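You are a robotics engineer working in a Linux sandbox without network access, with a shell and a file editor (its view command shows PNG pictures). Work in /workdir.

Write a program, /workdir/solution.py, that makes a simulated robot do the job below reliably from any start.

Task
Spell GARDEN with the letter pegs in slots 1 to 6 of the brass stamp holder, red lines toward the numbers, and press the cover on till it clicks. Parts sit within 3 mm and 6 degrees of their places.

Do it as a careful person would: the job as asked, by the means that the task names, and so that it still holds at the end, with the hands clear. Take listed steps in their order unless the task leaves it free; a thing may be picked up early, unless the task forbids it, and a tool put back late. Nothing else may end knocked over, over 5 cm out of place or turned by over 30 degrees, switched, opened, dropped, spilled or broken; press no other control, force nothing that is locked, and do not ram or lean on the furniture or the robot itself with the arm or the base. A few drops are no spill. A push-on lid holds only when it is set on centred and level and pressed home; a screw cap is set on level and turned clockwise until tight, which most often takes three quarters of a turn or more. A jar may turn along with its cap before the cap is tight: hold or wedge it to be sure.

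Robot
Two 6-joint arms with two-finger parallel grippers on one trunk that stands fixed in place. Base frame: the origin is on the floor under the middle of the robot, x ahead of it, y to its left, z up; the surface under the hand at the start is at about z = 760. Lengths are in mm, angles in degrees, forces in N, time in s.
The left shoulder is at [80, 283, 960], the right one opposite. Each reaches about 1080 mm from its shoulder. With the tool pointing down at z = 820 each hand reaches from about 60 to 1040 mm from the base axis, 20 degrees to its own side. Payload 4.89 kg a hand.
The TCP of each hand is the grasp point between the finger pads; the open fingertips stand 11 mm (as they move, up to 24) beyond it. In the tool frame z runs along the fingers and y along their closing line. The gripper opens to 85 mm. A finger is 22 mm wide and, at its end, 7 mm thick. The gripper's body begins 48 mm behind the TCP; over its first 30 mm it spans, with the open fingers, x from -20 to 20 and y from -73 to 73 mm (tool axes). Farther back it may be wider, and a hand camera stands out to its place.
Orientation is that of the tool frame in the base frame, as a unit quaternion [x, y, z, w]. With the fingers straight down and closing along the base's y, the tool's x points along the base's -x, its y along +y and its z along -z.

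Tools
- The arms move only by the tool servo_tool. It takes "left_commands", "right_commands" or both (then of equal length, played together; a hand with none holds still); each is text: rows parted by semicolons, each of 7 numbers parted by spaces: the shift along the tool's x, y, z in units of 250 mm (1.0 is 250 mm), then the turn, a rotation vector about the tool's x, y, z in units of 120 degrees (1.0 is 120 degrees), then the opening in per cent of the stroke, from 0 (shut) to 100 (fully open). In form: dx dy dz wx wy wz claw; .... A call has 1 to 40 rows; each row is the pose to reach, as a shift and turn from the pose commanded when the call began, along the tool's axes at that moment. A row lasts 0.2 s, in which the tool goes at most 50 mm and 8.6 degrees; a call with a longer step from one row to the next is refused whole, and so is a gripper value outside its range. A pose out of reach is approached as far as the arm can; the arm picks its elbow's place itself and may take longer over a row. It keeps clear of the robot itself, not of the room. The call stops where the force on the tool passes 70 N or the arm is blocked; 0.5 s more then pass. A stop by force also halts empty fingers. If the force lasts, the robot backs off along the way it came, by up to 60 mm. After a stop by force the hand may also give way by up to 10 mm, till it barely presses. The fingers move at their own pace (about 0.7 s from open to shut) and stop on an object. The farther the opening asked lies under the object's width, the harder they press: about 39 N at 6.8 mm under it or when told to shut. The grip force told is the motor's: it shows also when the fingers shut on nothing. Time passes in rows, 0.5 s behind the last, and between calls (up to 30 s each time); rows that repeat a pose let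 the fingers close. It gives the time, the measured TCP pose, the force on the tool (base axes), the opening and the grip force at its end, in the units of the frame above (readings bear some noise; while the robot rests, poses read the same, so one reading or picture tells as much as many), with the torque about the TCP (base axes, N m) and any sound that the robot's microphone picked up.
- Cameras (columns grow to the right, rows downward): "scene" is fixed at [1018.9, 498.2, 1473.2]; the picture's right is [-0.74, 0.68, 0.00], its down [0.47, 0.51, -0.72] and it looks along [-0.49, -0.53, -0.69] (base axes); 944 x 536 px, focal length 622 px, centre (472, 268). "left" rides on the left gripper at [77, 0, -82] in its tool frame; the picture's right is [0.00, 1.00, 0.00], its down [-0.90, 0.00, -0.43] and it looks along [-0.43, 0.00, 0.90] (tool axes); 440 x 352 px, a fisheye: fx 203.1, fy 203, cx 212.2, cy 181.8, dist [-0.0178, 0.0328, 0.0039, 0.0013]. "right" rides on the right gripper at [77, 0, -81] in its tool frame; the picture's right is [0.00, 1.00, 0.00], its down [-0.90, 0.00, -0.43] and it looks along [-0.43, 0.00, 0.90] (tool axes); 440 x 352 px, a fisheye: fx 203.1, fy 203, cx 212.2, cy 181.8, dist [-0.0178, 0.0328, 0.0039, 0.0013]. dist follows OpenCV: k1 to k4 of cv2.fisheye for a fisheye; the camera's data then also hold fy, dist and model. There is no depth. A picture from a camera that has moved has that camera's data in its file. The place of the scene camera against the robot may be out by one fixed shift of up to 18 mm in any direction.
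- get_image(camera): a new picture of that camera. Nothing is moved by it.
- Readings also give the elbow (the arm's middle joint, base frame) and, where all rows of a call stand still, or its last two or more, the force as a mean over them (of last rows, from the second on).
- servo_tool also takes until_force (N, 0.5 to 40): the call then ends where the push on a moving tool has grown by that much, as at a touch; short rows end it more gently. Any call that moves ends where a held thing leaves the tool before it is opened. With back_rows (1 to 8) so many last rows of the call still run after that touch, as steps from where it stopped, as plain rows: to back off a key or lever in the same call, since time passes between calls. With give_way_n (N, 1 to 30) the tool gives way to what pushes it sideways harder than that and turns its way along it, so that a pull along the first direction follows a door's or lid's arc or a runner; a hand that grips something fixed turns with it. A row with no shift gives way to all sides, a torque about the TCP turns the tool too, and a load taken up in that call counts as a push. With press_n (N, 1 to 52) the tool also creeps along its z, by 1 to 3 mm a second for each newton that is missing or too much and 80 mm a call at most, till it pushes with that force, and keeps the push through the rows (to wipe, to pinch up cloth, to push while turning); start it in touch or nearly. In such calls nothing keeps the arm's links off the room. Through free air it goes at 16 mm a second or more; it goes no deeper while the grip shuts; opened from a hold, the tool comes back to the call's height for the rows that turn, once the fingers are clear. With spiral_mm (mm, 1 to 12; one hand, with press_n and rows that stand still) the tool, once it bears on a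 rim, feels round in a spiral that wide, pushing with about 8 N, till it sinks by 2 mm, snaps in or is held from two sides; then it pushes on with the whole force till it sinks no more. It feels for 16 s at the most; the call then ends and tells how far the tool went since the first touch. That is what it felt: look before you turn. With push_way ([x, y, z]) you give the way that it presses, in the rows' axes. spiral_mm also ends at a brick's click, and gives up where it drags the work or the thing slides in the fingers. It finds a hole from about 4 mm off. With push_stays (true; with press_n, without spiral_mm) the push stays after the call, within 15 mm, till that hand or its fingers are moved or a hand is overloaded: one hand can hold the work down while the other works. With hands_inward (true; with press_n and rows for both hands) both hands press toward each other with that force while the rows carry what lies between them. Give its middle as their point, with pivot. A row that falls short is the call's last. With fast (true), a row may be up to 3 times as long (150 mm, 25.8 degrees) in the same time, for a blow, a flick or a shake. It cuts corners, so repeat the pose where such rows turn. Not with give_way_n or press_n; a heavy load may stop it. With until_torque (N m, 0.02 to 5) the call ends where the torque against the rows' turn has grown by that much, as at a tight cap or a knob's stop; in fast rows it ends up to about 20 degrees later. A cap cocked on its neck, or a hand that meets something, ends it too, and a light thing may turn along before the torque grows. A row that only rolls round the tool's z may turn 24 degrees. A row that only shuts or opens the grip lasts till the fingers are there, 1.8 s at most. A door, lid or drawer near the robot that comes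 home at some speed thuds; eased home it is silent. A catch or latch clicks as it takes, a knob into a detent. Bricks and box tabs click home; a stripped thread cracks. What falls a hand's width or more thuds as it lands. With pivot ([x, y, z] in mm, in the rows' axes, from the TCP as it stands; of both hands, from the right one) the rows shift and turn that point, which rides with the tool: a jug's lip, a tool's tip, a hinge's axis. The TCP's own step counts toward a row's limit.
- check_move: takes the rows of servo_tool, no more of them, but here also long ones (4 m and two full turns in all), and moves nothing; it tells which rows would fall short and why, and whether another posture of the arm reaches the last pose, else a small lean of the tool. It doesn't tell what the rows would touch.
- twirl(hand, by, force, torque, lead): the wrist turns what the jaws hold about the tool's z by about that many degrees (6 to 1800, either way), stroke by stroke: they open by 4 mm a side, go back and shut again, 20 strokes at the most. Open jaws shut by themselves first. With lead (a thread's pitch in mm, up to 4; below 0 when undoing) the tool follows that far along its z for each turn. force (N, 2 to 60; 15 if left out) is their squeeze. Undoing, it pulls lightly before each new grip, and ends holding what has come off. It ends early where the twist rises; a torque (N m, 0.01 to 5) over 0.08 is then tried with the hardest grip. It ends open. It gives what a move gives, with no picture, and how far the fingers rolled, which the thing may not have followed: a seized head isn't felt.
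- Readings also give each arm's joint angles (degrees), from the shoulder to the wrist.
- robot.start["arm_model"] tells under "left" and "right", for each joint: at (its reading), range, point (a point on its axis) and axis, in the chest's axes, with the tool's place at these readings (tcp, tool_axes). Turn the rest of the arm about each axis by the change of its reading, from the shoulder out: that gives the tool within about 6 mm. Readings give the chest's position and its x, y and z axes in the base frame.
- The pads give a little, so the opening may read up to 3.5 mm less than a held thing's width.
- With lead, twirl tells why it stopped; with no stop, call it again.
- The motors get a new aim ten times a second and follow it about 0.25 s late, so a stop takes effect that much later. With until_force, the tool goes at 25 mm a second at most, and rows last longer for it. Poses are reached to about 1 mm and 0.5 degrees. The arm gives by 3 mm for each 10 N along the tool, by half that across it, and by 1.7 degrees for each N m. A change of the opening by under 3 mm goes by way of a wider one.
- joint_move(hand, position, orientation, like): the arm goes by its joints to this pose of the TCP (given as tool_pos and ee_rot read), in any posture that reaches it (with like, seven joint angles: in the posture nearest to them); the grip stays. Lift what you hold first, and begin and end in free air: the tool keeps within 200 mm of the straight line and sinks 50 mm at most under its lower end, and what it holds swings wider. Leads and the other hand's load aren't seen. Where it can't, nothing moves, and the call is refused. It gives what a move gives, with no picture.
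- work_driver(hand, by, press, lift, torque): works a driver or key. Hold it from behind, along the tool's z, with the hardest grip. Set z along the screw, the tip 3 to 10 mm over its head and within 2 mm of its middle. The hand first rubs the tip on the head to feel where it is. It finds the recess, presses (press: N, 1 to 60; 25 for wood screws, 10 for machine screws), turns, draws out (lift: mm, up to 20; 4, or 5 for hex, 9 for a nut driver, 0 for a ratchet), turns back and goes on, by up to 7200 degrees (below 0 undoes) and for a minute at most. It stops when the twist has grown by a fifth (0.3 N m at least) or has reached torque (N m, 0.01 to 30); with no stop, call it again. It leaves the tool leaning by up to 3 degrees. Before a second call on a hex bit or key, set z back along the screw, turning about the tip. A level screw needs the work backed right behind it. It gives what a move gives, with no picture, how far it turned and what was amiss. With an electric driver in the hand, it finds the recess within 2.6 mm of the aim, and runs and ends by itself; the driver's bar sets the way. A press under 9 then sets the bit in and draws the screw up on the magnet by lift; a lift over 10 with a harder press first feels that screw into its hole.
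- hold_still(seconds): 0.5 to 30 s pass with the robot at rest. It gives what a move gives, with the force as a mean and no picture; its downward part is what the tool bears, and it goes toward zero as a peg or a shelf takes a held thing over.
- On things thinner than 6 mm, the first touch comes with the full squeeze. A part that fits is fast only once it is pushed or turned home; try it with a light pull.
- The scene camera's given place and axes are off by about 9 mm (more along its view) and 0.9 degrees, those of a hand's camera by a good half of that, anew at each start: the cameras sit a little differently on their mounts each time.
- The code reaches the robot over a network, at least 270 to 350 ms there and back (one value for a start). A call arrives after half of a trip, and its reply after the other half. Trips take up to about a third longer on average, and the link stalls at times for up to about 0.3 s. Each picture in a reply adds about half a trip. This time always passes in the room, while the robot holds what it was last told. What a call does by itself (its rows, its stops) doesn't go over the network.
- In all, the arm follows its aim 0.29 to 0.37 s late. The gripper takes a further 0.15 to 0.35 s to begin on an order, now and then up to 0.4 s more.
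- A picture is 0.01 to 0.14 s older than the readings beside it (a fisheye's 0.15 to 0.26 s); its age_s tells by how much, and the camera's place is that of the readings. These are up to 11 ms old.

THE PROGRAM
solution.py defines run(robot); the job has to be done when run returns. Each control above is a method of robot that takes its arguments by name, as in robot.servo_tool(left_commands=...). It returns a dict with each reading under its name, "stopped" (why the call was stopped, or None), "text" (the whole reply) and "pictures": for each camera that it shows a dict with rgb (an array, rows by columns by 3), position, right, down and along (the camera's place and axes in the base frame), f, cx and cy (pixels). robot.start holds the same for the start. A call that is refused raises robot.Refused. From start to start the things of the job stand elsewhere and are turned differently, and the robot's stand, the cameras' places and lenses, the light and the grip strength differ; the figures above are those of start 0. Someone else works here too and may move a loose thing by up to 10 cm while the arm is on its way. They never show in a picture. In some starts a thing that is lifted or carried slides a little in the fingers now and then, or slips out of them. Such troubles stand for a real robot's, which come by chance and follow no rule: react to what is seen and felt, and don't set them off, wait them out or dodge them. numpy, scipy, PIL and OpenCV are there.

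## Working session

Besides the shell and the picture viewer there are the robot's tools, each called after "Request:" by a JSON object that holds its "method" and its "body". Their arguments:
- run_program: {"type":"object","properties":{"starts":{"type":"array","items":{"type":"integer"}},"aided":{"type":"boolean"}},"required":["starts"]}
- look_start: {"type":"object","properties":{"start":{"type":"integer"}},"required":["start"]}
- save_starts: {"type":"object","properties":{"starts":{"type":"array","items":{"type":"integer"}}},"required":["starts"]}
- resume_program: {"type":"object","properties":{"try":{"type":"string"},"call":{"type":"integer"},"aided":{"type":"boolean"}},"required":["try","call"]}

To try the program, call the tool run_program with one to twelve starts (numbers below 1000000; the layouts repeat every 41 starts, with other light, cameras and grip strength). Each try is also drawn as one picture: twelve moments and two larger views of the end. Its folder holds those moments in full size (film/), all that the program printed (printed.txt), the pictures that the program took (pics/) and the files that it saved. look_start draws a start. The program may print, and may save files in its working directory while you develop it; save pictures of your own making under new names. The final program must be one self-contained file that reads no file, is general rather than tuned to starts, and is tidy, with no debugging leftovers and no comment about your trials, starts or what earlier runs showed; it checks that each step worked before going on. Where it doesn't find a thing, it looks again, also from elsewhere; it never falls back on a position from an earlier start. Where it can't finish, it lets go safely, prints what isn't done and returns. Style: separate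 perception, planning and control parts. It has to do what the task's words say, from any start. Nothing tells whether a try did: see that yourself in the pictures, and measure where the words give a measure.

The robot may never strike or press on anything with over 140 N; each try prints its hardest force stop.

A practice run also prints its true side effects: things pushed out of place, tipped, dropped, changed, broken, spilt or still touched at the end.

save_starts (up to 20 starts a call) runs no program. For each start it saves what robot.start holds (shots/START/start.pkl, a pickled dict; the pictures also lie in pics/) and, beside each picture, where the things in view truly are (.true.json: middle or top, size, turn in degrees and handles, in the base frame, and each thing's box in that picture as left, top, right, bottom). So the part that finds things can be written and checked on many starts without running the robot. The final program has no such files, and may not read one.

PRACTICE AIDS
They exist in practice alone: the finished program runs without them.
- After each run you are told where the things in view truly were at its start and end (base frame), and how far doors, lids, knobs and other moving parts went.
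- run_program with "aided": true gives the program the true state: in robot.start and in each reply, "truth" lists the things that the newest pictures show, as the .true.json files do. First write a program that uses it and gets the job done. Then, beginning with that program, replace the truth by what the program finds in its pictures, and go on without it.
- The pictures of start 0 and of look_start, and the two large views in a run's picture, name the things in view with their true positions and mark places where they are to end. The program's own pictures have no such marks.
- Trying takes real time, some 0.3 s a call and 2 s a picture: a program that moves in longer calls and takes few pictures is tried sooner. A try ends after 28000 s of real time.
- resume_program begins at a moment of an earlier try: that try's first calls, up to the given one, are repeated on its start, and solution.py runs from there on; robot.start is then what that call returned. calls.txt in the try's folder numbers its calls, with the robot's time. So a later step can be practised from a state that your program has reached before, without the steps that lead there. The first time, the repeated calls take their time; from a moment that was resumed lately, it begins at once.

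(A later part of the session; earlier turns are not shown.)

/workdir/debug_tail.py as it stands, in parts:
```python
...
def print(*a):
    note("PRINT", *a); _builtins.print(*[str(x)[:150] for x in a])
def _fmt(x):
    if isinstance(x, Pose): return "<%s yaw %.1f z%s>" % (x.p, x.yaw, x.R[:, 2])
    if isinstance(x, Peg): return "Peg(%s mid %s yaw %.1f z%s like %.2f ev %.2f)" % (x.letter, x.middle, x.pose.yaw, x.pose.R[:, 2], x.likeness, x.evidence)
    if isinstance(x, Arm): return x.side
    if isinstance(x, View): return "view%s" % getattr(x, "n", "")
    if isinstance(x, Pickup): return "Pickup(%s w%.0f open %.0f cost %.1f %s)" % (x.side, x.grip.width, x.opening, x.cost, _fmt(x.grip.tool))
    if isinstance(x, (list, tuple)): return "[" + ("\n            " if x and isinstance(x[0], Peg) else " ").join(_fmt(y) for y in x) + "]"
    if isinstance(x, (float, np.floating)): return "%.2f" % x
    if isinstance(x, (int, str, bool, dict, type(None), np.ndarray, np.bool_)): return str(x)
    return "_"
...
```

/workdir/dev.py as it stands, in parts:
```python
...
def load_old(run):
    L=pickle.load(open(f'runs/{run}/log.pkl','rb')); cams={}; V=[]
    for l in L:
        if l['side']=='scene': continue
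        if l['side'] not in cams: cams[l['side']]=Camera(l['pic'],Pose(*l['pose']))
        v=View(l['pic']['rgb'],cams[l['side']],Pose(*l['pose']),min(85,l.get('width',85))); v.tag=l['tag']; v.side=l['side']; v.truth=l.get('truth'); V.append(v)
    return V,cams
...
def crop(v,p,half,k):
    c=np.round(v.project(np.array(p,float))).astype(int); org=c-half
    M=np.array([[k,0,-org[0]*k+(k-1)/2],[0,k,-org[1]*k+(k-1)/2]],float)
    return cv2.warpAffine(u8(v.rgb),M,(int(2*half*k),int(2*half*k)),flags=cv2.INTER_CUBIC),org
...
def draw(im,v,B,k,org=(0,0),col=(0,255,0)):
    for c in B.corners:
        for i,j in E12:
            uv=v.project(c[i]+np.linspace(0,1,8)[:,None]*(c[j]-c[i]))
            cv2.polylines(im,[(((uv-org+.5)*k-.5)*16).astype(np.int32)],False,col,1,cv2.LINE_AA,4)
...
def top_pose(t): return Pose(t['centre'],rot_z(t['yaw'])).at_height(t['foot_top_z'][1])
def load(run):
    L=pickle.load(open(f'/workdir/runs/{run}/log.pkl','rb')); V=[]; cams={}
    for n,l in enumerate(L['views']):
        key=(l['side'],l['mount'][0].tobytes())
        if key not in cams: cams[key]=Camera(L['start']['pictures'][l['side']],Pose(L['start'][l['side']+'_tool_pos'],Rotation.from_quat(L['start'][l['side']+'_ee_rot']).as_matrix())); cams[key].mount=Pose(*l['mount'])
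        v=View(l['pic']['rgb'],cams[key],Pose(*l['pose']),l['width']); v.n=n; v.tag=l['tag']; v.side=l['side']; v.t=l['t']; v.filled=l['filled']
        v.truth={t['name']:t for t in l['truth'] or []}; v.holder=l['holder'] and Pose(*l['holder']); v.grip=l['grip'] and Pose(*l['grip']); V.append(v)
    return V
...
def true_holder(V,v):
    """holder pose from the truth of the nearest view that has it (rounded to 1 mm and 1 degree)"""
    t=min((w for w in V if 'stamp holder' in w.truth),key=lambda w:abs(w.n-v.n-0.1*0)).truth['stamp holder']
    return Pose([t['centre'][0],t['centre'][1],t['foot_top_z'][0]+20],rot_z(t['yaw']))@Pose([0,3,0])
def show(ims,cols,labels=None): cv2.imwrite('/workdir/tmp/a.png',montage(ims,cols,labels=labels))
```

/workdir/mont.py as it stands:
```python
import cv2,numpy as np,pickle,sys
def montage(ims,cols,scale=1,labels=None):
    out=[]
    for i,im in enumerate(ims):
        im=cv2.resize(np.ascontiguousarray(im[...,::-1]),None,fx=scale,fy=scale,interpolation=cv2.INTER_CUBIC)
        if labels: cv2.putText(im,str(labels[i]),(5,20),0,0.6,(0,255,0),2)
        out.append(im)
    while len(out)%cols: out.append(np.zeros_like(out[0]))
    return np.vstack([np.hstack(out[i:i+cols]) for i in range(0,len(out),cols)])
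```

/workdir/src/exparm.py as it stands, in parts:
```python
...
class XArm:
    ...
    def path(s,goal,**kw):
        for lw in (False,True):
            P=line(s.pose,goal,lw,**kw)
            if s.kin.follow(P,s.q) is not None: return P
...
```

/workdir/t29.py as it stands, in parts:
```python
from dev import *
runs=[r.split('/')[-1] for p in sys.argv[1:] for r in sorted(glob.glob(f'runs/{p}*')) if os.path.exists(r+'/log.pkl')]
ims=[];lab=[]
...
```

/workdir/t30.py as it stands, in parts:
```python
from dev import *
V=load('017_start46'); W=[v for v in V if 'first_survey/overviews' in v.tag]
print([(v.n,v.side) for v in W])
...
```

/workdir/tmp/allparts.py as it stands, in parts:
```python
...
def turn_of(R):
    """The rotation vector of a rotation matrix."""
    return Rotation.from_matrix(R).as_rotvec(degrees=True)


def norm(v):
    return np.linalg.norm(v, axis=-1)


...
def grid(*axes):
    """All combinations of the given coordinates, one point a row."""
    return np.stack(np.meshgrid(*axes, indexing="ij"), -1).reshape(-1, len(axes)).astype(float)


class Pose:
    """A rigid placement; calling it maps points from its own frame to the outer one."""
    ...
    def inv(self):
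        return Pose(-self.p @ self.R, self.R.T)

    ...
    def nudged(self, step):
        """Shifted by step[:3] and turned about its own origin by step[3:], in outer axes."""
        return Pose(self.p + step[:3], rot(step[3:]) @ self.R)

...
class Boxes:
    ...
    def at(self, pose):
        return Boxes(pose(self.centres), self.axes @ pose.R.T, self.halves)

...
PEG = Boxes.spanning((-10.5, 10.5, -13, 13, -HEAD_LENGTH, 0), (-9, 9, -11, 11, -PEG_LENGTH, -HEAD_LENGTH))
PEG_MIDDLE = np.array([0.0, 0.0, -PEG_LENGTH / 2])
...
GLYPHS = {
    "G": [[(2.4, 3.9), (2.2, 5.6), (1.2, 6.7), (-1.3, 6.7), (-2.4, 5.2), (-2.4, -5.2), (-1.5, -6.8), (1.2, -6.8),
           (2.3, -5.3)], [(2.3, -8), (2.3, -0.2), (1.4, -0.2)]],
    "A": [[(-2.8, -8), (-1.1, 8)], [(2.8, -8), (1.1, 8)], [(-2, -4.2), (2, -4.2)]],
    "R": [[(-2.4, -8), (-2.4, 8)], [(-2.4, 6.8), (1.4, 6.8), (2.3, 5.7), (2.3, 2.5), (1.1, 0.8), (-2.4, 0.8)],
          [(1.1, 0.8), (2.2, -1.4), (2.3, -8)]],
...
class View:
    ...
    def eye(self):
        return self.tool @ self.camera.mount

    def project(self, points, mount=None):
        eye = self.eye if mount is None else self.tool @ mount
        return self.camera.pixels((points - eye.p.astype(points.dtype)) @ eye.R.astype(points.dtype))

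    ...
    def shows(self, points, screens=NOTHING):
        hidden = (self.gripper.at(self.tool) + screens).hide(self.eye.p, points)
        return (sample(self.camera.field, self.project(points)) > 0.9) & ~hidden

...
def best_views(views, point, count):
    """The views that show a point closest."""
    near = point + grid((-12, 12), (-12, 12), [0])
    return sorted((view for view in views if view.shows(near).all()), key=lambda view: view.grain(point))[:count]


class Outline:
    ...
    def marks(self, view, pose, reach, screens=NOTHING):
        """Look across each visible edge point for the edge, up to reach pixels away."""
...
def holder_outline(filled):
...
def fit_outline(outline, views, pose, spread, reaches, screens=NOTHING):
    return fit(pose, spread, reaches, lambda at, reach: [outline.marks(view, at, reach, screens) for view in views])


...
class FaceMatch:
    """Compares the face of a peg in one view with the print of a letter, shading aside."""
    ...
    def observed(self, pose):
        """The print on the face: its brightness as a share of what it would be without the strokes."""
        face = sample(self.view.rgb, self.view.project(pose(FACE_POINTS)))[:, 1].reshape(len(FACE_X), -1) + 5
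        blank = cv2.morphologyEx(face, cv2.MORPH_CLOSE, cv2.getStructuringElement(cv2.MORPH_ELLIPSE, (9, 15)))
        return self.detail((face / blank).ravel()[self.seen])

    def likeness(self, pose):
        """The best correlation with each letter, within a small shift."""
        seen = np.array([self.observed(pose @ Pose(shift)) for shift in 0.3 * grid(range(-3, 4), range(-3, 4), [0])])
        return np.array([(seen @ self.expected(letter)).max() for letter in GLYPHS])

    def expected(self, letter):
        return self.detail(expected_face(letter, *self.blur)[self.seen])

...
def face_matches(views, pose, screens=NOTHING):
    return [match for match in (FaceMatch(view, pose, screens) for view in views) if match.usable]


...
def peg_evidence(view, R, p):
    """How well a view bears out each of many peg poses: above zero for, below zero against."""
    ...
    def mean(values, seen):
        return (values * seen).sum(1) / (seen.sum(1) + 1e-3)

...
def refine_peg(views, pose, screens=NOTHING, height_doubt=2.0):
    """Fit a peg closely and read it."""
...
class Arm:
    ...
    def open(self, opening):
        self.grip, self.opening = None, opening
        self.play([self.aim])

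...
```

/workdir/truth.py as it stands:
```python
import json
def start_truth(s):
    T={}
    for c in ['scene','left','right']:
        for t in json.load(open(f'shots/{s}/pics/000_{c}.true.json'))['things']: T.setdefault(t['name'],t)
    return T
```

View /workdir/tmp/a.png

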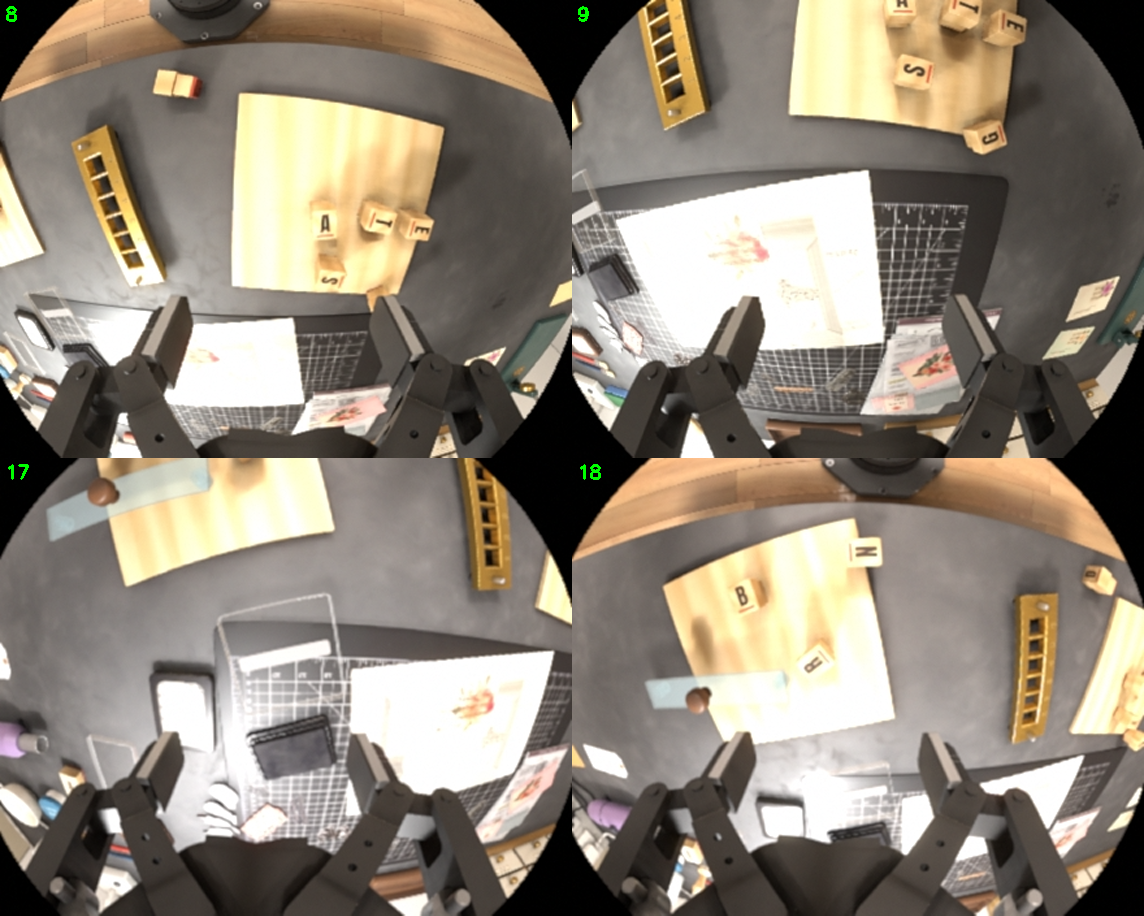

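```bash
cd /workdir && cat > t31.py <<'E'
from dev import *
runs=[r.split('/')[-1] for p in sys.argv[1:] for r in sorted(glob.glob(f'runs/{p}*')) if os.path.exists(r+'/log.pkl')]
for run in runs:
    V=load(run); W=[v for v in V if 'first_survey/overviews' in v.tag]; T={}
    for v in W: T.update(v.truth)
    print(run)
    for name,t in T.items():
        if 'peg' not in name or t['tilt']>5: continue
        pose=top_pose(t); ch=best_views(W,pose(PEG_MIDDLE),3)
        ev=[peg_evidence(v,pose.R[None],pose.p[None])[0] for v in ch]
        peg=refine_peg(ch,pose)
        li=[m.likeness(peg.pose)[list(GLYPHS).index(name[7].upper())] for m in face_matches(ch,peg.pose)]
        print('  ',name[7],[v.n for v in ch],'ev true',np.array(ev),'refined',peg.letter,'%.2f ev %.2f'%(peg.likeness,peg.evidence),np.array(li),np.array([m.sharpness for m in face_matches(ch,peg.pose)]),'off',peg.pose.p-pose.p)
E
python t31.py 017_start46 017_start47
```

```text
017_start46
   g [10, 9, 11] ev true [ 0.53  0.02 -0.46] refined None 0.55 ev 0.17 [0.77 0.1  0.75] [0.96 0.86 0.63] off [0.76 0.27 0.23]
   a [8, 11, 7] ev true [ 0.79  0.58 -0.5 ] refined A 0.88 ev 0.42 [0.97 0.74 0.69] [0.88 0.71 0.56] off [-0.34  0.4   0.69]
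   r [18, 19, 7] ev true [ 0.84  0.43 -1.32] refined None 0.82 ev 0.31 [0.94 0.83 0.16] [0.93 0.65 0.62] off [-0.14  0.56  0.75]
   e [11, 9, 8] ev true [ 0.75 -0.96 -1.13] refined None 0.62 ev -0.05 [0.47 0.62 0.92] [0.86 0.84 0.72] off [-1.71  0.95  0.83]
   n [18, 7, 19] ev true [ 0.47 -1.   -0.72] refined None 0.80 ev -0.02 [0.96 0.28 0.74] [1.03 0.75 0.62] off [-0.56 -0.58  0.68]
   s [9, 10, 8] ev true [ 0.52 -1.11  0.69] refined None 0.56 ev 0.29 [0.68 0.05 0.89] [1.   0.82 0.74] off [-0.23  0.07 -0.23]
   t [8, 11, 7] ev true [ 0.38 -0.22 -2.42] refined None 0.59 ev -0.02 [ 0.58  0.73 -0.44] [0.8  0.8  0.48] off [0.58 1.07 0.05]
   b [18, 19, 7] ev true [ 1.01  0.18 -0.37] refined B 0.93 ev 0.42 [0.98 0.91 0.67] [0.93 0.8  0.57] off [0.16 0.43 1.28]
017_start47
   a [6, 9, 7] ev true [2.01 0.88 0.89] refined A 0.96 ev 1.29 [0.99 0.92 0.9 ] [0.94 0.78 0.58] off [-0.26 -0.04 -0.06]
   d [9, 10, 8] ev true [0.45 0.41 0.8 ] refined None 0.88 ev 0.81 [0.97 0.8  0.82] [0.93 0.89 0.73] off [0.73 1.47 0.42]
   e [9, 10, 8] ev true [ 0.88  1.22 -0.29] refined E 0.90 ev 0.56 [0.98 0.84 0.48] [0.98 0.81 0.57] off [ 0.73  0.56 -0.71]
   n [17, 20, 18] ev true [1.03 1.17 0.39] refined N 0.97 ev 0.95 [0.98 0.98 0.91] [0.95 0.83 0.66] off [ 0.02 -0.18  1.  ]
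   s [9, 10, 8] ev true [1.02 0.35 0.85] refined S 0.93 ev 0.70 [0.98 0.79 0.73] [1.04 0.73 0.63] off [0.11 0.77 0.03]
   t [9, 8, 10] ev true [ 0.11  0.75 -0.06] refined T 0.89 ev 0.49 [0.98 0.77 0.8 ] [1.   0.77 0.82] off [0.38 1.7  0.03]
   b [19, 18, 7] ev true [ 1.58  1.24 -0.11] refined B 0.96 ev 0.91 [0.98 0.97 0.76] [0.83 0.75 0.45] off [-0.21 -0.04  0.21]
```

```bash
cd /workdir && cat > t32.py <<'E'
from dev import *
run=sys.argv[1]
V=load(run); W=[v for v in V if 'first_survey/overviews' in v.tag]; T={}
for v in W: T.update(v.truth)
ims=[];lab=[]
for name,t in T.items():
    if 'peg' not in name or t['tilt']>5: continue
    pose=top_pose(t)
    for v in best_views(W,pose(PEG_MIDDLE),3):
        im,org=crop(v,pose.p,24,4); draw(im,v,PEG[:1].at(pose),4,org); ims.append(im); lab.append('%s %d'%(name[7],v.n))
show(ims,6,lab)
for v in W[:1]+W[-1:]:
    d=v.camera.given_mount.inv()@v.camera.mount; print(v.side,d.p,turn_of(d.R))
E
python t32.py 017_start46
```

```text
left [-4.99 -3.83  1.52] [-0.08  0.91 -1.52]
right [  3.26   3.25 -17.15] [ 0.1   0.91 -0.7 ]
```

View /workdir/tmp/a.png

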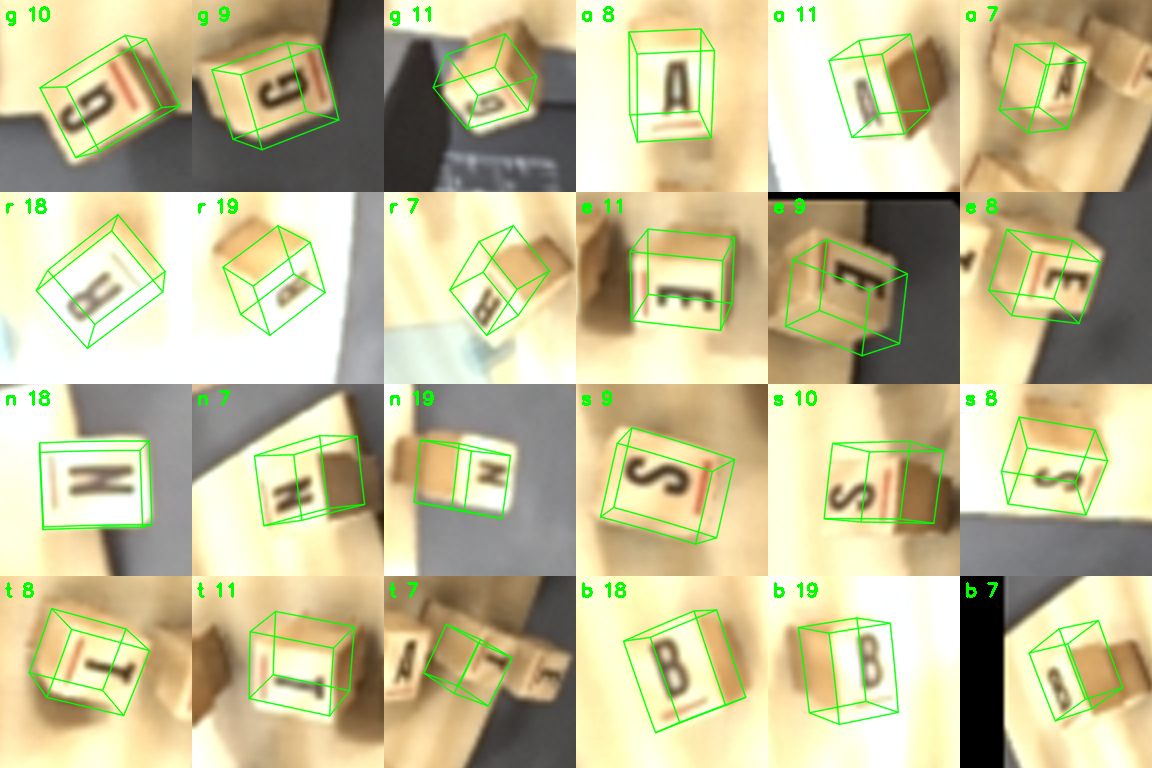

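```bash
cd /workdir && cat > t33.py <<'E'
from dev import *
run=sys.argv[1]
V=load(run); L=pickle.load(open(f'runs/{run}/log.pkl','rb'))
for v,l in list(zip(V,L['views']))[:24]:
    pic=l['pic']; P=Pose(pic['position'],Rotation.from_matrix(np.array([pic['right'],pic['down'],pic['along']]).T).as_matrix())
    d=(v.tool@v.camera.given_mount).inv()@P
    print(v.n,v.side,d.p,turn_of(d.R),pic.get('age_s'),{k:pic[k] for k in ('f','fy','cx','cy')})
print([k for k in L['calls'][10][2].keys()])
for name,k,r in L['calls']:
    if name=='get_image': print(r.keys()); break
E
python t33.py 017_start46
```

```text
0 left [ 0.1   0.13 -0.27] [ 0.03  0.01 -0.02] 0.187 {'f': 203.1, 'fy': 203.0, 'cx': 212.2, 'cy': 181.8}
1 left [-0.   -0.   -0.22] [ 0.02 -0.01 -0.01] 0.197 {'f': 203.1, 'fy': 203.0, 'cx': 212.2, 'cy': 181.8}
2 left [0.21 0.29 0.19] [ 0.08 -0.03  0.05] 0.19 {'f': 203.1, 'fy': 203.0, 'cx': 212.2, 'cy': 181.8}
3 left [-0.05  0.29 -0.24] [ 0.05  0.05 -0.01] 0.181 {'f': 203.1, 'fy': 203.0, 'cx': 212.2, 'cy': 181.8}
4 left [-0.93  0.46 -0.23] [-0. -0.  0.] 0.19 {'f': 203.1, 'fy': 203.0, 'cx': 212.2, 'cy': 181.8}
5 left [0.11 0.6  0.2 ] [ 0.02  0.01 -0.09] 0.192 {'f': 203.1, 'fy': 203.0, 'cx': 212.2, 'cy': 181.8}
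6 left [-0.27  0.09  0.04] [ 0.02 -0.03 -0.04] 0.185 {'f': 203.1, 'fy': 203.0, 'cx': 212.2, 'cy': 181.8}
7 left [ 0.03  0.22 -0.23] [ 0.02 -0.01 -0.04] 0.198 {'f': 203.1, 'fy': 203.0, 'cx': 212.2, 'cy': 181.8}
8 left [-0.2  -0.05 -0.13] [0.02 0.04 0.02] 0.198 {'f': 203.1, 'fy': 203.0, 'cx': 212.2, 'cy': 181.8}
9 left [-0.06 -0.27 -0.13] [ 0.01  0.08 -0.08] 0.201 {'f': 203.1, 'fy': 203.0, 'cx': 212.2, 'cy': 181.8}
10 left [0.1  0.23 0.22] [0.02 0.04 0.01] 0.204 {'f': 203.1, 'fy': 203.0, 'cx': 212.2, 'cy': 181.8}
11 left [-0.1   0.14  0.18] [0.03 0.04 0.01] 0.184 {'f': 203.1, 'fy': 203.0, 'cx': 212.2, 'cy': 181.8}
12 right [ 0.1  -0.35  0.28] [0.01 0.02 0.  ] 0.193 {'f': 203.1, 'fy': 203.0, 'cx': 212.2, 'cy': 181.8}
13 right [-0.17  0.3  -0.23] [-0.05  0.03  0.06] 0.183 {'f': 203.1, 'fy': 203.0, 'cx': 212.2, 'cy': 181.8}
14 right [ 0.02 -0.14  0.01] [ 0.09  0.01 -0.  ] 0.21 {'f': 203.1, 'fy': 203.0, 'cx': 212.2, 'cy': 181.8}
15 right [ 0.05 -1.14 -0.42] [ 0.02 -0.   -0.03] 0.213 {'f': 203.1, 'fy': 203.0, 'cx': 212.2, 'cy': 181.8}
16 right [-1.49 -0.35 -0.04] [0.06 0.05 0.09] 0.181 {'f': 203.1, 'fy': 203.0, 'cx': 212.2, 'cy': 181.8}
17 right [ 0.21 -0.48  0.16] [-0.09 -0.04 -0.04] 0.205 {'f': 203.1, 'fy': 203.0, 'cx': 212.2, 'cy': 181.8}
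18 right [-0.09 -0.26  0.32] [ 0.05  0.02 -0.07] 0.208 {'f': 203.1, 'fy': 203.0, 'cx': 212.2, 'cy': 181.8}
19 right [ 0.   -0.28  0.25] [-0.03 -0.05 -0.06] 0.211 {'f': 203.1, 'fy': 203.0, 'cx': 212.2, 'cy': 181.8}
20 right [-0.1  -0.55  0.35] [-0.03 -0.04 -0.08] 0.191 {'f': 203.1, 'fy': 203.0, 'cx': 212.2, 'cy': 181.8}
21 left [ 0.45  0.93 -0.38] [ 0.1  -0.03 -0.03] 0.207 {'f': 203.1, 'fy': 203.0, 'cx': 212.2, 'cy': 181.8}
22 left [0.28 0.94 0.35] [ 0.03  0.1  -0.05] 0.176 {'f': 203.1, 'fy': 203.0, 'cx': 212.2, 'cy': 181.8}
23 left [-0.02  1.2   0.74] [0.12 0.15 0.02] 0.191 {'f': 203.1, 'fy': 203.0, 'cx': 212.2, 'cy': 181.8}
['stopped', 'text', 'taken', 'truth', 'pictures']
dict_keys(['stopped', 'text', 'taken', 'truth', 'pictures'])
```

```bash
cd /workdir && cat > t34.py <<'E'
from dev import *
from scipy.optimize import least_squares
runs=[r.split('/')[-1] for p in sys.argv[1:] for r in sorted(glob.glob(f'runs/{p}*')) if os.path.exists(r+'/log.pkl')]
out={}
for run in runs:
    V=load(run); L=pickle.load(open(f'runs/{run}/log.pkl','rb'))
    if run==runs[0]: print({k:v for k,v in L['views'][3]['pic'].items() if k!='rgb'})
    for side in ('left','right'):
        W=[v for v in V if v.side==side and 'first_survey' in v.tag]
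        cam=[v for v in W if 'overviews' in v.tag][0].camera
        for v in W: v.camera=cam
        T={}
        for v in W: T.update(v.truth)
        d=cam.given_mount.inv()@cam.mount; m0=cam.mount
        print(run,side,'cal ',m0.p-cam.given_mount.p,turn_of(m0.R@cam.given_mount.R.T))
        # pegs with a true pose: per-view best shifts of the face -> pixel residuals
        obs=[]
        for name,t in T.items():
            if 'peg' not in name or t['tilt']>5: continue
            for v in W:
                if name not in v.truth or v.truth[name]['centre']!=t['centre']: continue
                pose=top_pose(t); m=FaceMatch(v,pose)
                if not m.usable or m.sharpness<0.6: continue
                e=m.expected(name[7].upper())
                sh=grid(np.arange(-6,6.1,.75),np.arange(-6,6.1,.75),[0]); c=np.array([m.observed(pose@Pose(s))@e for s in sh])
                s0=sh[c.argmax()]; sh=s0+grid(np.arange(-.6,.61,.15),np.arange(-.6,.61,.15),[0]); c=np.array([m.observed(pose@Pose(s))@e for s in sh])
                if c.max()>0.88: obs.append((v,name,pose.p,v.project(pose(sh[c.argmax()]))))
        names=sorted({o[1] for o in obs})
        H=true_holder(V,W[0]); H=fit_outline(holder_outline(()),W[:5],H,[2,2,1,0,0,2],(3,2,2))
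        def go(free_f):
            x=np.zeros(13+3*len(names))
            for reach in (4,3,2):
                cam.mount=m0.nudged(x[:6]); marks=[holder_outline(()).marks(v,H.nudged(x[6:12]),reach) for v in W if v.shows(H.p[None])[0]]
                f0=cam.focal.copy()
                def res(x):
                    m=m0.nudged(x[:6]); cam.focal=f0.astype(float)*(1+x[12]*free_f)
                    r=[mk(H.nudged(x[6:12]),m) for mk in marks]
                    r+=[6*(v.project(p+x[13+3*names.index(n):][:3],m)-px) for v,n,p,px in obs]
                    cam.focal=f0
                    return np.concatenate(r+[x[13:]/0.35,x[9:11]/0.02,[x[12]]])
                s=least_squares(res,x,loss='soft_l1',diff_step=None); x=s.x
            r=res(x); k=len(r)-len(x[13:])-3
            m=m0.nudged(x[:6]); cam.mount=m0
            print('      %s'%('best' if not free_f else 'f   '),m.p-cam.given_mount.p,turn_of(m.R@cam.given_mount.R.T),'f %.4f'%x[12],'n',len(obs),'px before %.2f after %.2f'%(np.sqrt(np.mean([norm(v.project(p)-px)**2 for v,n,p,px in obs])),np.sqrt(np.mean(r[k-2*len(obs):k]**2)*2)/6))
            return m
        m=go(0); go(1); out[run,side]=(m.p,m.R)
pickle.dump(out,open('tmp/best_mounts.pkl','wb'))
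E
time python t34.py 017
```

```text
{'position': array([675.5,  86.4, 941.4]), 'right': array([0., 1., 0.]), 'down': array([ 1.  , -0.  ,  0.01]), 'along': array([ 0.01,  0.  , -1.  ]), 'f': 203.1, 'cx': 212.2, 'cy': 181.8, 'fy': 203.0, 'dist': array([-0.02,  0.03,  0.  ,  0.  ]), 'model': 'fisheye', 'age_s': 0.23}
017_start43 left cal  [0. 0. 0.] [0. 0. 0.]
      best [-7.65 -1.33 18.26] [ 0.31 -0.12 -0.32] f -0.0000 n 2 px before 5.72 after 0.10
      f    [-8.46 -2.68 19.47] [-0.19  0.01 -0.4 ] f -0.0033 n 2 px before 5.72 after 0.09
017_start43 right cal  [  4.09   4.39 -12.44] [-0.39 -0.   -0.07]
      best [  4.07   4.42 -12.55] [-0.37  0.03 -0.11] f 0.0000 n 11 px before 0.52 after 0.16
      f    [  4.11   4.38 -12.64] [-0.39  0.03 -0.11] f 0.0005 n 11 px before 0.52 after 0.16
017_start45 left cal  [0. 0. 0.] [0. 0. 0.]
      best [ 4.88 -3.95 11.42] [-0.19 -0.18 -0.28] f -0.0000 n 8 px before 5.23 after 0.15
      f    [ 2.84 -4.12 13.4 ] [-0.26 -0.1  -0.38] f -0.0093 n 8 px before 5.23 after 0.14
017_start45 right cal  [-6.5   0.67 -2.53] [-0.08  0.02  0.75]
      best [-5.97 -0.2  -2.31] [-0.31 -0.17  0.51] f -0.0000 n 13 px before 0.96 after 0.18
      f    [-6.07 -0.08 -2.  ] [-0.28 -0.18  0.52] f -0.0016 n 13 px before 0.96 after 0.20
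017_start46 left cal  [0. 0. 0.] [0. 0. 0.]
      best [ 2.65 -3.49  3.  ] [-0.12  0.01 -0.3 ] f 0.0000 n 23 px before 3.54 after 0.23
      f    [ 2.41 -3.73  3.75] [-0.19 -0.02 -0.33] f -0.0036 n 23 px before 3.54 after 0.28
017_start46 right cal  [  4.43   3.27 -16.88] [-0.52  0.1  -1.03]
      best [  4.17   4.38 -16.5 ] [-0.34  0.16 -0.44] f 0.0000 n 13 px before 2.08 after 0.41
      f    [  4.53   3.94 -17.46] [-0.45  0.18 -0.54] f 0.0049 n 13 px before 2.08 after 0.55
017_start47 left cal  [0. 0. 0.] [0. 0. 0.]
      best [-3.34 -1.1  10.82] [ 0.21 -0.25 -0.16] f -0.0000 n 13 px before 4.35 after 0.26
      f    [-3.42 -1.24 11.  ] [ 0.17 -0.25 -0.18] f -0.0011 n 13 px before 4.35 after 0.24
017_start47 right cal  [ 1.98  1.06 -9.32] [-0.48 -0.1  -0.14]
      best [ 2.43  0.67 -9.01] [-0.6  -0.26 -0.14] f -0.0000 n 11 px before 0.66 after 0.26
      f    [ 2.5   0.59 -9.2 ] [-0.62 -0.26 -0.15] f 0.0009 n 11 px before 0.66 after 0.26
017_start49 left cal  [0. 0. 0.] [0. 0. 0.]
      best [ 3.84  2.42 -1.09] [-0.34  0.08 -0.85] f -0.0000 n 17 px before 4.82 after 0.31
      f    [ 3.75  2.36 -0.88] [-0.36  0.07 -0.86] f -0.0011 n 17 px before 4.82 after 0.33
017_start49 right cal  [-4.02 -3.51 -6.76] [-0.46  0.05  0.  ]
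      best [-4.07 -3.29 -6.64] [-0.31  0.05 -0.26] f 0.0000 n 9 px before 1.50 after 0.16
      f    [-3.81 -3.58 -7.37] [-0.4   0.07 -0.31] f 0.0038 n 9 px before 1.50 after 0.15
017_start51 left cal  [0. 0. 0.] [0. 0. 0.]
      best [ 0.31  0.51 -1.04] [-0.2   0.72 -0.12] f -0.0000 n 23 px before 3.03 after 0.34
      f    [-0.04  0.07  0.15] [-0.34  0.67 -0.18] f -0.0062 n 23 px before 3.03 after 0.38
017_start51 right cal  [-7.97  4.73  9.24] [-0.82 -0.06  0.47]
      best [-7.3   4.96  9.37] [-0.56 -0.29 -0.17] f 0.0000 n 9 px before 2.07 after 0.13
      f    [-7.01  4.64  8.44] [-0.67 -0.25 -0.21] f 0.0048 n 9 px before 2.07 after 0.15
017_start53 left cal  [0. 0. 0.] [0. 0. 0.]
      best [-3.45  0.06  7.95] [-0.31 -0.14  0.12] f 0.0000 n 23 px before 5.12 after 0.34
      f    [-3.71 -0.06  8.63] [-0.34 -0.15  0.11] f -0.0032 n 23 px before 5.12 after 0.33
017_start53 right cal  [ 2.84 -5.72  5.23] [ 0.03 -0.11 -0.2 ]
      best [ 3.05 -5.34  5.61] [ 0.08 -0.17  0.06] f 0.0000 n 21 px before 0.92 after 0.26
      f    [ 3.04 -5.29  5.6 ] [ 0.1  -0.17  0.07] f 0.0000 n 21 px before 0.92 after 0.24
017_start55 left cal  [0. 0. 0.] [0. 0. 0.]
      best [-1.38 -2.09 -1.57] [-0.09  0.36 -0.23] f -0.0000 n 23 px before 1.39 after 0.21
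      f    [-1.83 -2.61 -0.23] [-0.25  0.31 -0.29] f -0.0067 n 23 px before 1.39 after 0.24
017_start55 right cal  [-5.86  1.04 13.05] [0.05 0.06 0.36]
      best [-5.69  0.99 13.11] [ 0.14 -0.01 -0.04] f -0.0000 n 11 px before 1.20 after 0.25
      f    [-5.5   0.77 12.51] [ 0.06  0.02 -0.08] f 0.0033 n 11 px before 1.20 after 0.32
real	1m3.509s
user	1m18.921s
sys	0m0.962s
```

```bash
cd /workdir && cat > t33.py <<'E'
from dev import *
import collections
D=collections.defaultdict(list)
for run in sorted(glob.glob('runs/017*')):
    L=pickle.load(open(f'{run}/log.pkl','rb')); S=L['start']
    def cam(pic): return Pose(pic['position'],Rotation.from_matrix(np.array([pic['right'],pic['down'],pic['along']]).T).as_matrix())
    G={s:Pose(S[s+'_tool_pos'],Rotation.from_quat(S[s+'_ee_rot']).as_matrix()).inv()@cam(S['pictures'][s]) for s in('left','right')}
    if run.endswith('43'):
        np.set_printoptions(precision=6); print(L['views'][3]['pic']['right'],L['views'][3]['pic']['along'],L['views'][3]['pic']['position'],L['calls'][8][2].get('left_ee_rot'));np.set_printoptions(precision=2)
    for l in L['views']:
        d=Pose(*l['pose']).inv()@cam(l['pic'])@G[l['side']].inv()
        D['/'.join(l['tag'].split('/')[-2:])].append(np.r_[d.p,turn_of(d.R)])
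for k,a in D.items():
    a=np.array(a); print('%-28s %3d'%(k,len(a)),'shift 50/90/max',np.percentile(norm(a[:,:3]),[50,90,100]),'turn',np.percentile(norm(a[:,3:]),[50,90,100]),'mean',a.mean(0))
E
python t33.py; sed -i "s/if 'overviews' in v.tag\]\[0\]/if 'first_survey\/overviews' in v.tag][0]/; s/m=go(0); go(1);/m=go(0);/" t34.py; python t34.py 017 014 013
```

```text
[0.0033 1.     0.0004] [ 0.012   0.0004 -0.9999] [675.5  86.4 941.4] None
overviews/look               357 shift 50/90/max [0.38 0.63 1.04] turn [0.07 0.12 0.24] mean [ 0.05  0.02  0.02  0.01  0.01 -0.03]
calibrate/look                80 shift 50/90/max [0.64 1.61 1.97] turn [0.09 0.16 0.21] mean [ 0.03 -0.03 -0.07 -0.    0.03 -0.02]
fetch/pick_peg                63 shift 50/90/max [1.43 2.27 2.59] turn [0.1  0.2  0.29] mean [-0.04  0.05 -0.04 -0.01  0.02 -0.03]
fit_in/sight_peg              86 shift 50/90/max [1.29 2.3  2.49] turn [0.1  0.16 0.29] mean [-0.12 -0.25 -0.05 -0.01  0.03 -0.02]
insert/check_seated           43 shift 50/90/max [1.52 2.22 2.42] turn [0.1  0.18 0.22] mean [-0.1  -0.27 -0.01 -0.02  0.02 -0.02]
examine/look                 302 shift 50/90/max [0.56 1.24 2.49] turn [0.09 0.15 0.25] mean [-0.02  0.05 -0.04 -0.    0.01 -0.04]
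proofread/look                 7 shift 50/90/max [1.11 1.42 1.68] turn [0.11 0.15 0.18] mean [ 0.09  0.31  0.05  0.03  0.04 -0.06]
examine_cover/look            24 shift 50/90/max [0.94 2.04 2.49] turn [0.1  0.14 0.17] mean [ 0.36  0.02 -0.1   0.01  0.02 -0.01]
set_cover/pick_cover           8 shift 50/90/max [1.81 2.26 2.78] turn [0.12 0.17 0.24] mean [ 0.29  0.25 -0.1   0.04  0.03 -0.04]
fit_in/sight_cover            15 shift 50/90/max [1.87 2.23 2.43] turn [0.11 0.19 0.3 ] mean [ 0.14  0.15 -0.1   0.05  0.03 -0.  ]
{'position': array([675.5,  86.4, 941.4]), 'right': array([0., 1., 0.]), 'down': array([ 1.  , -0.  ,  0.01]), 'along': array([ 0.01,  0.  , -1.  ]), 'f': 203.1, 'cx': 212.2, 'cy': 181.8, 'fy': 203.0, 'dist': array([-0.02,  0.03,  0.  ,  0.  ]), 'model': 'fisheye', 'age_s': 0.23}
017_start43 left cal  [-8.23 -2.82 19.25] [-0.16 -0.02 -0.73]
      best [-8.43 -2.46 18.99] [-0.1   0.08 -0.38] f -0.0000 n 28 px before 0.94 after 0.21
017_start43 right cal  [  4.09   4.39 -12.44] [-0.39 -0.   -0.07]
      best [  4.07   4.42 -12.55] [-0.37  0.03 -0.11] f 0.0000 n 11 px before 0.52 after 0.16
017_start45 left cal  [ 4.64 -4.11 11.37] [-0.29 -0.05 -0.15]
      best [ 4.79 -3.92 11.53] [-0.19 -0.15 -0.27] f -0.0000 n 31 px before 0.51 after 0.18
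017_start45 right cal  [-6.5   0.67 -2.53] [-0.08  0.02  0.75]
      best [-5.97 -0.2  -2.31] [-0.31 -0.17  0.51] f -0.0000 n 13 px before 0.96 after 0.18
017_start46 left cal  [ 2.82 -4.99  3.01] [-0.17 -0.08 -1.76]
      best [ 2.65 -3.48  3.03] [-0.11  0.01 -0.3 ] f -0.0000 n 26 px before 3.72 after 0.24
017_start46 right cal  [  4.43   3.27 -16.88] [-0.52  0.1  -1.03]
      best [  4.17   4.38 -16.5 ] [-0.34  0.16 -0.44] f 0.0000 n 13 px before 2.08 after 0.41
017_start47 left cal  [-3.29 -1.34 10.62] [-0.11 -0.26  0.63]
      best [-3.29 -1.12 10.9 ] [ 0.21 -0.27 -0.16] f 0.0000 n 22 px before 1.93 after 0.20
017_start47 right cal  [ 1.98  1.06 -9.32] [-0.48 -0.1  -0.14]
      best [ 2.43  0.67 -9.01] [-0.6  -0.26 -0.14] f -0.0000 n 11 px before 0.66 after 0.26
017_start49 left cal  [ 3.56  2.38 -1.19] [-0.39  0.19 -0.72]
      best [ 3.83  2.46 -1.03] [-0.33  0.08 -0.86] f 0.0000 n 21 px before 0.80 after 0.28
017_start49 right cal  [-4.02 -3.51 -6.76] [-0.46  0.05  0.  ]
      best [-4.07 -3.29 -6.64] [-0.31  0.05 -0.26] f 0.0000 n 9 px before 1.50 after 0.16
017_start51 left cal  [ 0.97 -0.34 -0.94] [-0.53  0.46 -0.07]
      best [ 0.31  0.51 -1.04] [-0.2   0.72 -0.12] f -0.0000 n 23 px before 0.96 after 0.33
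017_start51 right cal  [-7.97  4.73  9.24] [-0.82 -0.06  0.47]
      best [-7.3   4.96  9.37] [-0.56 -0.29 -0.17] f 0.0000 n 9 px before 2.07 after 0.13
017_start53 left cal  [-3.21 -0.21  8.17] [-0.3  -0.27 -0.27]
      best [-3.46  0.09  8.21] [-0.3  -0.14  0.12] f 0.0000 n 38 px before 1.24 after 0.34
017_start53 right cal  [ 2.84 -5.72  5.23] [ 0.03 -0.11 -0.2 ]
      best [ 3.05 -5.34  5.61] [ 0.08 -0.17  0.06] f 0.0000 n 21 px before 0.92 after 0.26
017_start55 left cal  [-1.41 -3.35 -1.6 ] [-0.44  0.35 -0.52]
      best [-1.39 -2.09 -1.58] [-0.09  0.36 -0.23] f -0.0000 n 23 px before 0.83 after 0.21
017_start55 right cal  [-5.86  1.04 13.05] [0.05 0.06 0.36]
      best [-5.69  0.99 13.11] [ 0.14 -0.01 -0.04] f -0.0000 n 11 px before 1.20 after 0.25
014_start11 left cal  [ 3.18 -4.94 -0.5 ] [-0.95  0.23 -0.9 ]
      best [ 3.1  -4.18 -0.61] [-0.95  0.28 -0.08] f 0.0000 n 37 px before 2.29 after 0.22
014_start11 right cal  [-2.34  2.22 -2.09] [-0.39 -0.4  -0.29]
      best [-2.19  2.25 -2.05] [-0.39 -0.46 -0.21] f 0.0000 n 16 px before 0.55 after 0.23
014_start9 left cal  [2.12 4.25 9.53] [-0.04 -0.07 -0.66]
      best [1.94 4.98 9.6 ] [ 0.17 -0.02 -0.48] f 0.0000 n 30 px before 0.67 after 0.19
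014_start9 right cal  [-2.96 -2.26  8.37] [ 0.29 -0.11 -0.17]
      best [-3.05 -2.1   8.54] [ 0.27 -0.07  0.1 ] f -0.0000 n 16 px before 1.13 after 0.28
013_start0 left cal  [ 0.86  1.72 -3.63] [ 0.21 -0.44 -0.24]
      best [ 1.23  1.8  -3.78] [ 0.09 -0.47 -0.17] f 0.0000 n 21 px before 0.54 after 0.28
013_start0 right cal  [ 0.3  -0.48 -7.22] [-0.28 -0.23 -0.08]
      best [ 0.45 -0.98 -7.26] [-0.38 -0.27 -0.36] f -0.0000 n 10 px before 0.98 after 0.21
013_start13 left cal  [-4.35  3.65  4.24] [-0.08 -0.81 -0.34]
      best [-4.68  3.74  4.28] [ 0.01 -0.67 -0.61] f -0.0000 n 25 px before 0.93 after 0.20
013_start13 right cal  [-0.16 -3.8   5.13] [-0.19 -0.21 -0.38]
      best [-0.35 -3.22  5.15] [-0.25 -0.12  0.48] f 0.0000 n 15 px before 2.40 after 0.28
013_start36 left cal  [-5.58 -0.03  2.87] [-0.32 -0.07 -0.5 ]
      best [-5.83  0.26  2.54] [-0.2   0.05 -0.5 ] f 0.0000 n 25 px before 0.57 after 0.30
013_start36 right cal  [ 4.25  2.1  11.48] [-0.63 -0.19 -0.38]
      best [ 4.23  1.94 11.25] [-0.76 -0.16 -0.22] f 0.0000 n 9 px before 0.63 after 0.23
```

```bash
cd /workdir && cat > t33.py <<'E'
from dev import *
import collections
D=collections.defaultdict(list)
for run in sorted(glob.glob('runs/017*')):
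    L=pickle.load(open(f'{run}/log.pkl','rb')); S=L['start']
    for side in('left','right'):
        W=[l for l in L['views'] if l['side']==side]
        A=np.vstack([np.c_[l['pose'][1],np.eye(3)] for l in W]); b=np.concatenate([l['pic']['position']-l['pose'][0] for l in W])
        x=np.linalg.lstsq(A,b,rcond=None)[0]; r=(A@x-b).reshape(-1,3)
        print(run[-2:],side,x,'res',np.percentile(norm(r),[50,90,100]))
        for l,e in zip(W,r): D['/'.join(l['tag'].split('/')[-2:])].append(e)
for k,a in D.items():
    a=np.array(a); print('%-28s %3d'%(k,len(a)),'shift 50/90/max',np.percentile(norm(a[:,:3]),[50,90,100]))
E
python t33.py
```

```text
43 left [ 76.95   0.01 -81.39  -0.52  -0.59  -0.07] res [0.31 0.45 0.56]
43 right [ 76.92  -0.04 -81.02  -0.52   0.79   0.02] res [0.2  0.45 0.73]
45 left [ 76.95  -0.02 -80.84   0.05   0.82   0.49] res [0.29 0.41 0.48]
45 right [ 77.24  -0.04 -81.32   0.91  -0.26  -0.46] res [0.3  0.47 0.51]
46 left [ 76.86  -0.   -81.46  -0.64   0.43  -0.14] res [0.28 0.48 0.86]
46 right [ 75.5   -0.02 -78.53   0.69   0.55  -0.48] res [0.33 0.51 0.89]
47 left [ 76.92   0.01 -81.42   0.8   -0.62  -0.21] res [0.26 0.39 0.45]
47 right [ 76.86  -0.07 -81.47  -0.98  -0.65  -0.6 ] res [0.25 0.44 0.59]
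49 left [ 76.93  -0.04 -81.39  -0.68  -0.62  -0.13] res [0.27 0.43 0.59]
49 right [ 76.92   0.07 -81.44  -0.55   1.01  -0.57] res [0.28 0.43 0.69]
51 left [ 76.89   0.02 -81.59   0.87   0.8   -0.33] res [0.31 0.4  0.45]
51 right [ 76.94   0.05 -81.48   0.56  -1.21  -0.75] res [0.25 0.4  0.5 ]
53 left [ 76.9    0.02 -81.27  -0.38   1.    -0.06] res [0.3  0.45 0.8 ]
53 right [ 76.94   0.12 -81.89   1.26   0.01  -1.  ] res [0.25 0.45 0.79]
55 left [ 76.89  -0.   -81.69   0.7    0.85  -0.37] res [0.24 0.46 0.6 ]
55 right [ 76.87  -0.07 -81.94   0.67  -1.03  -1.09] res [0.23 0.43 0.5 ]
overviews/look               357 shift 50/90/max [0.32 0.51 0.89]
calibrate/look                80 shift 50/90/max [0.27 0.43 0.51]
fetch/pick_peg                63 shift 50/90/max [0.27 0.46 0.52]
fit_in/sight_peg              86 shift 50/90/max [0.24 0.41 0.59]
insert/check_seated           43 shift 50/90/max [0.3  0.44 0.6 ]
examine/look                 302 shift 50/90/max [0.27 0.43 0.67]
proofread/look                 7 shift 50/90/max [0.33 0.4  0.41]
examine_cover/look            24 shift 50/90/max [0.22 0.38 0.51]
set_cover/pick_cover           8 shift 50/90/max [0.25 0.41 0.44]
fit_in/sight_cover            15 shift 50/90/max [0.29 0.58 0.73]
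```

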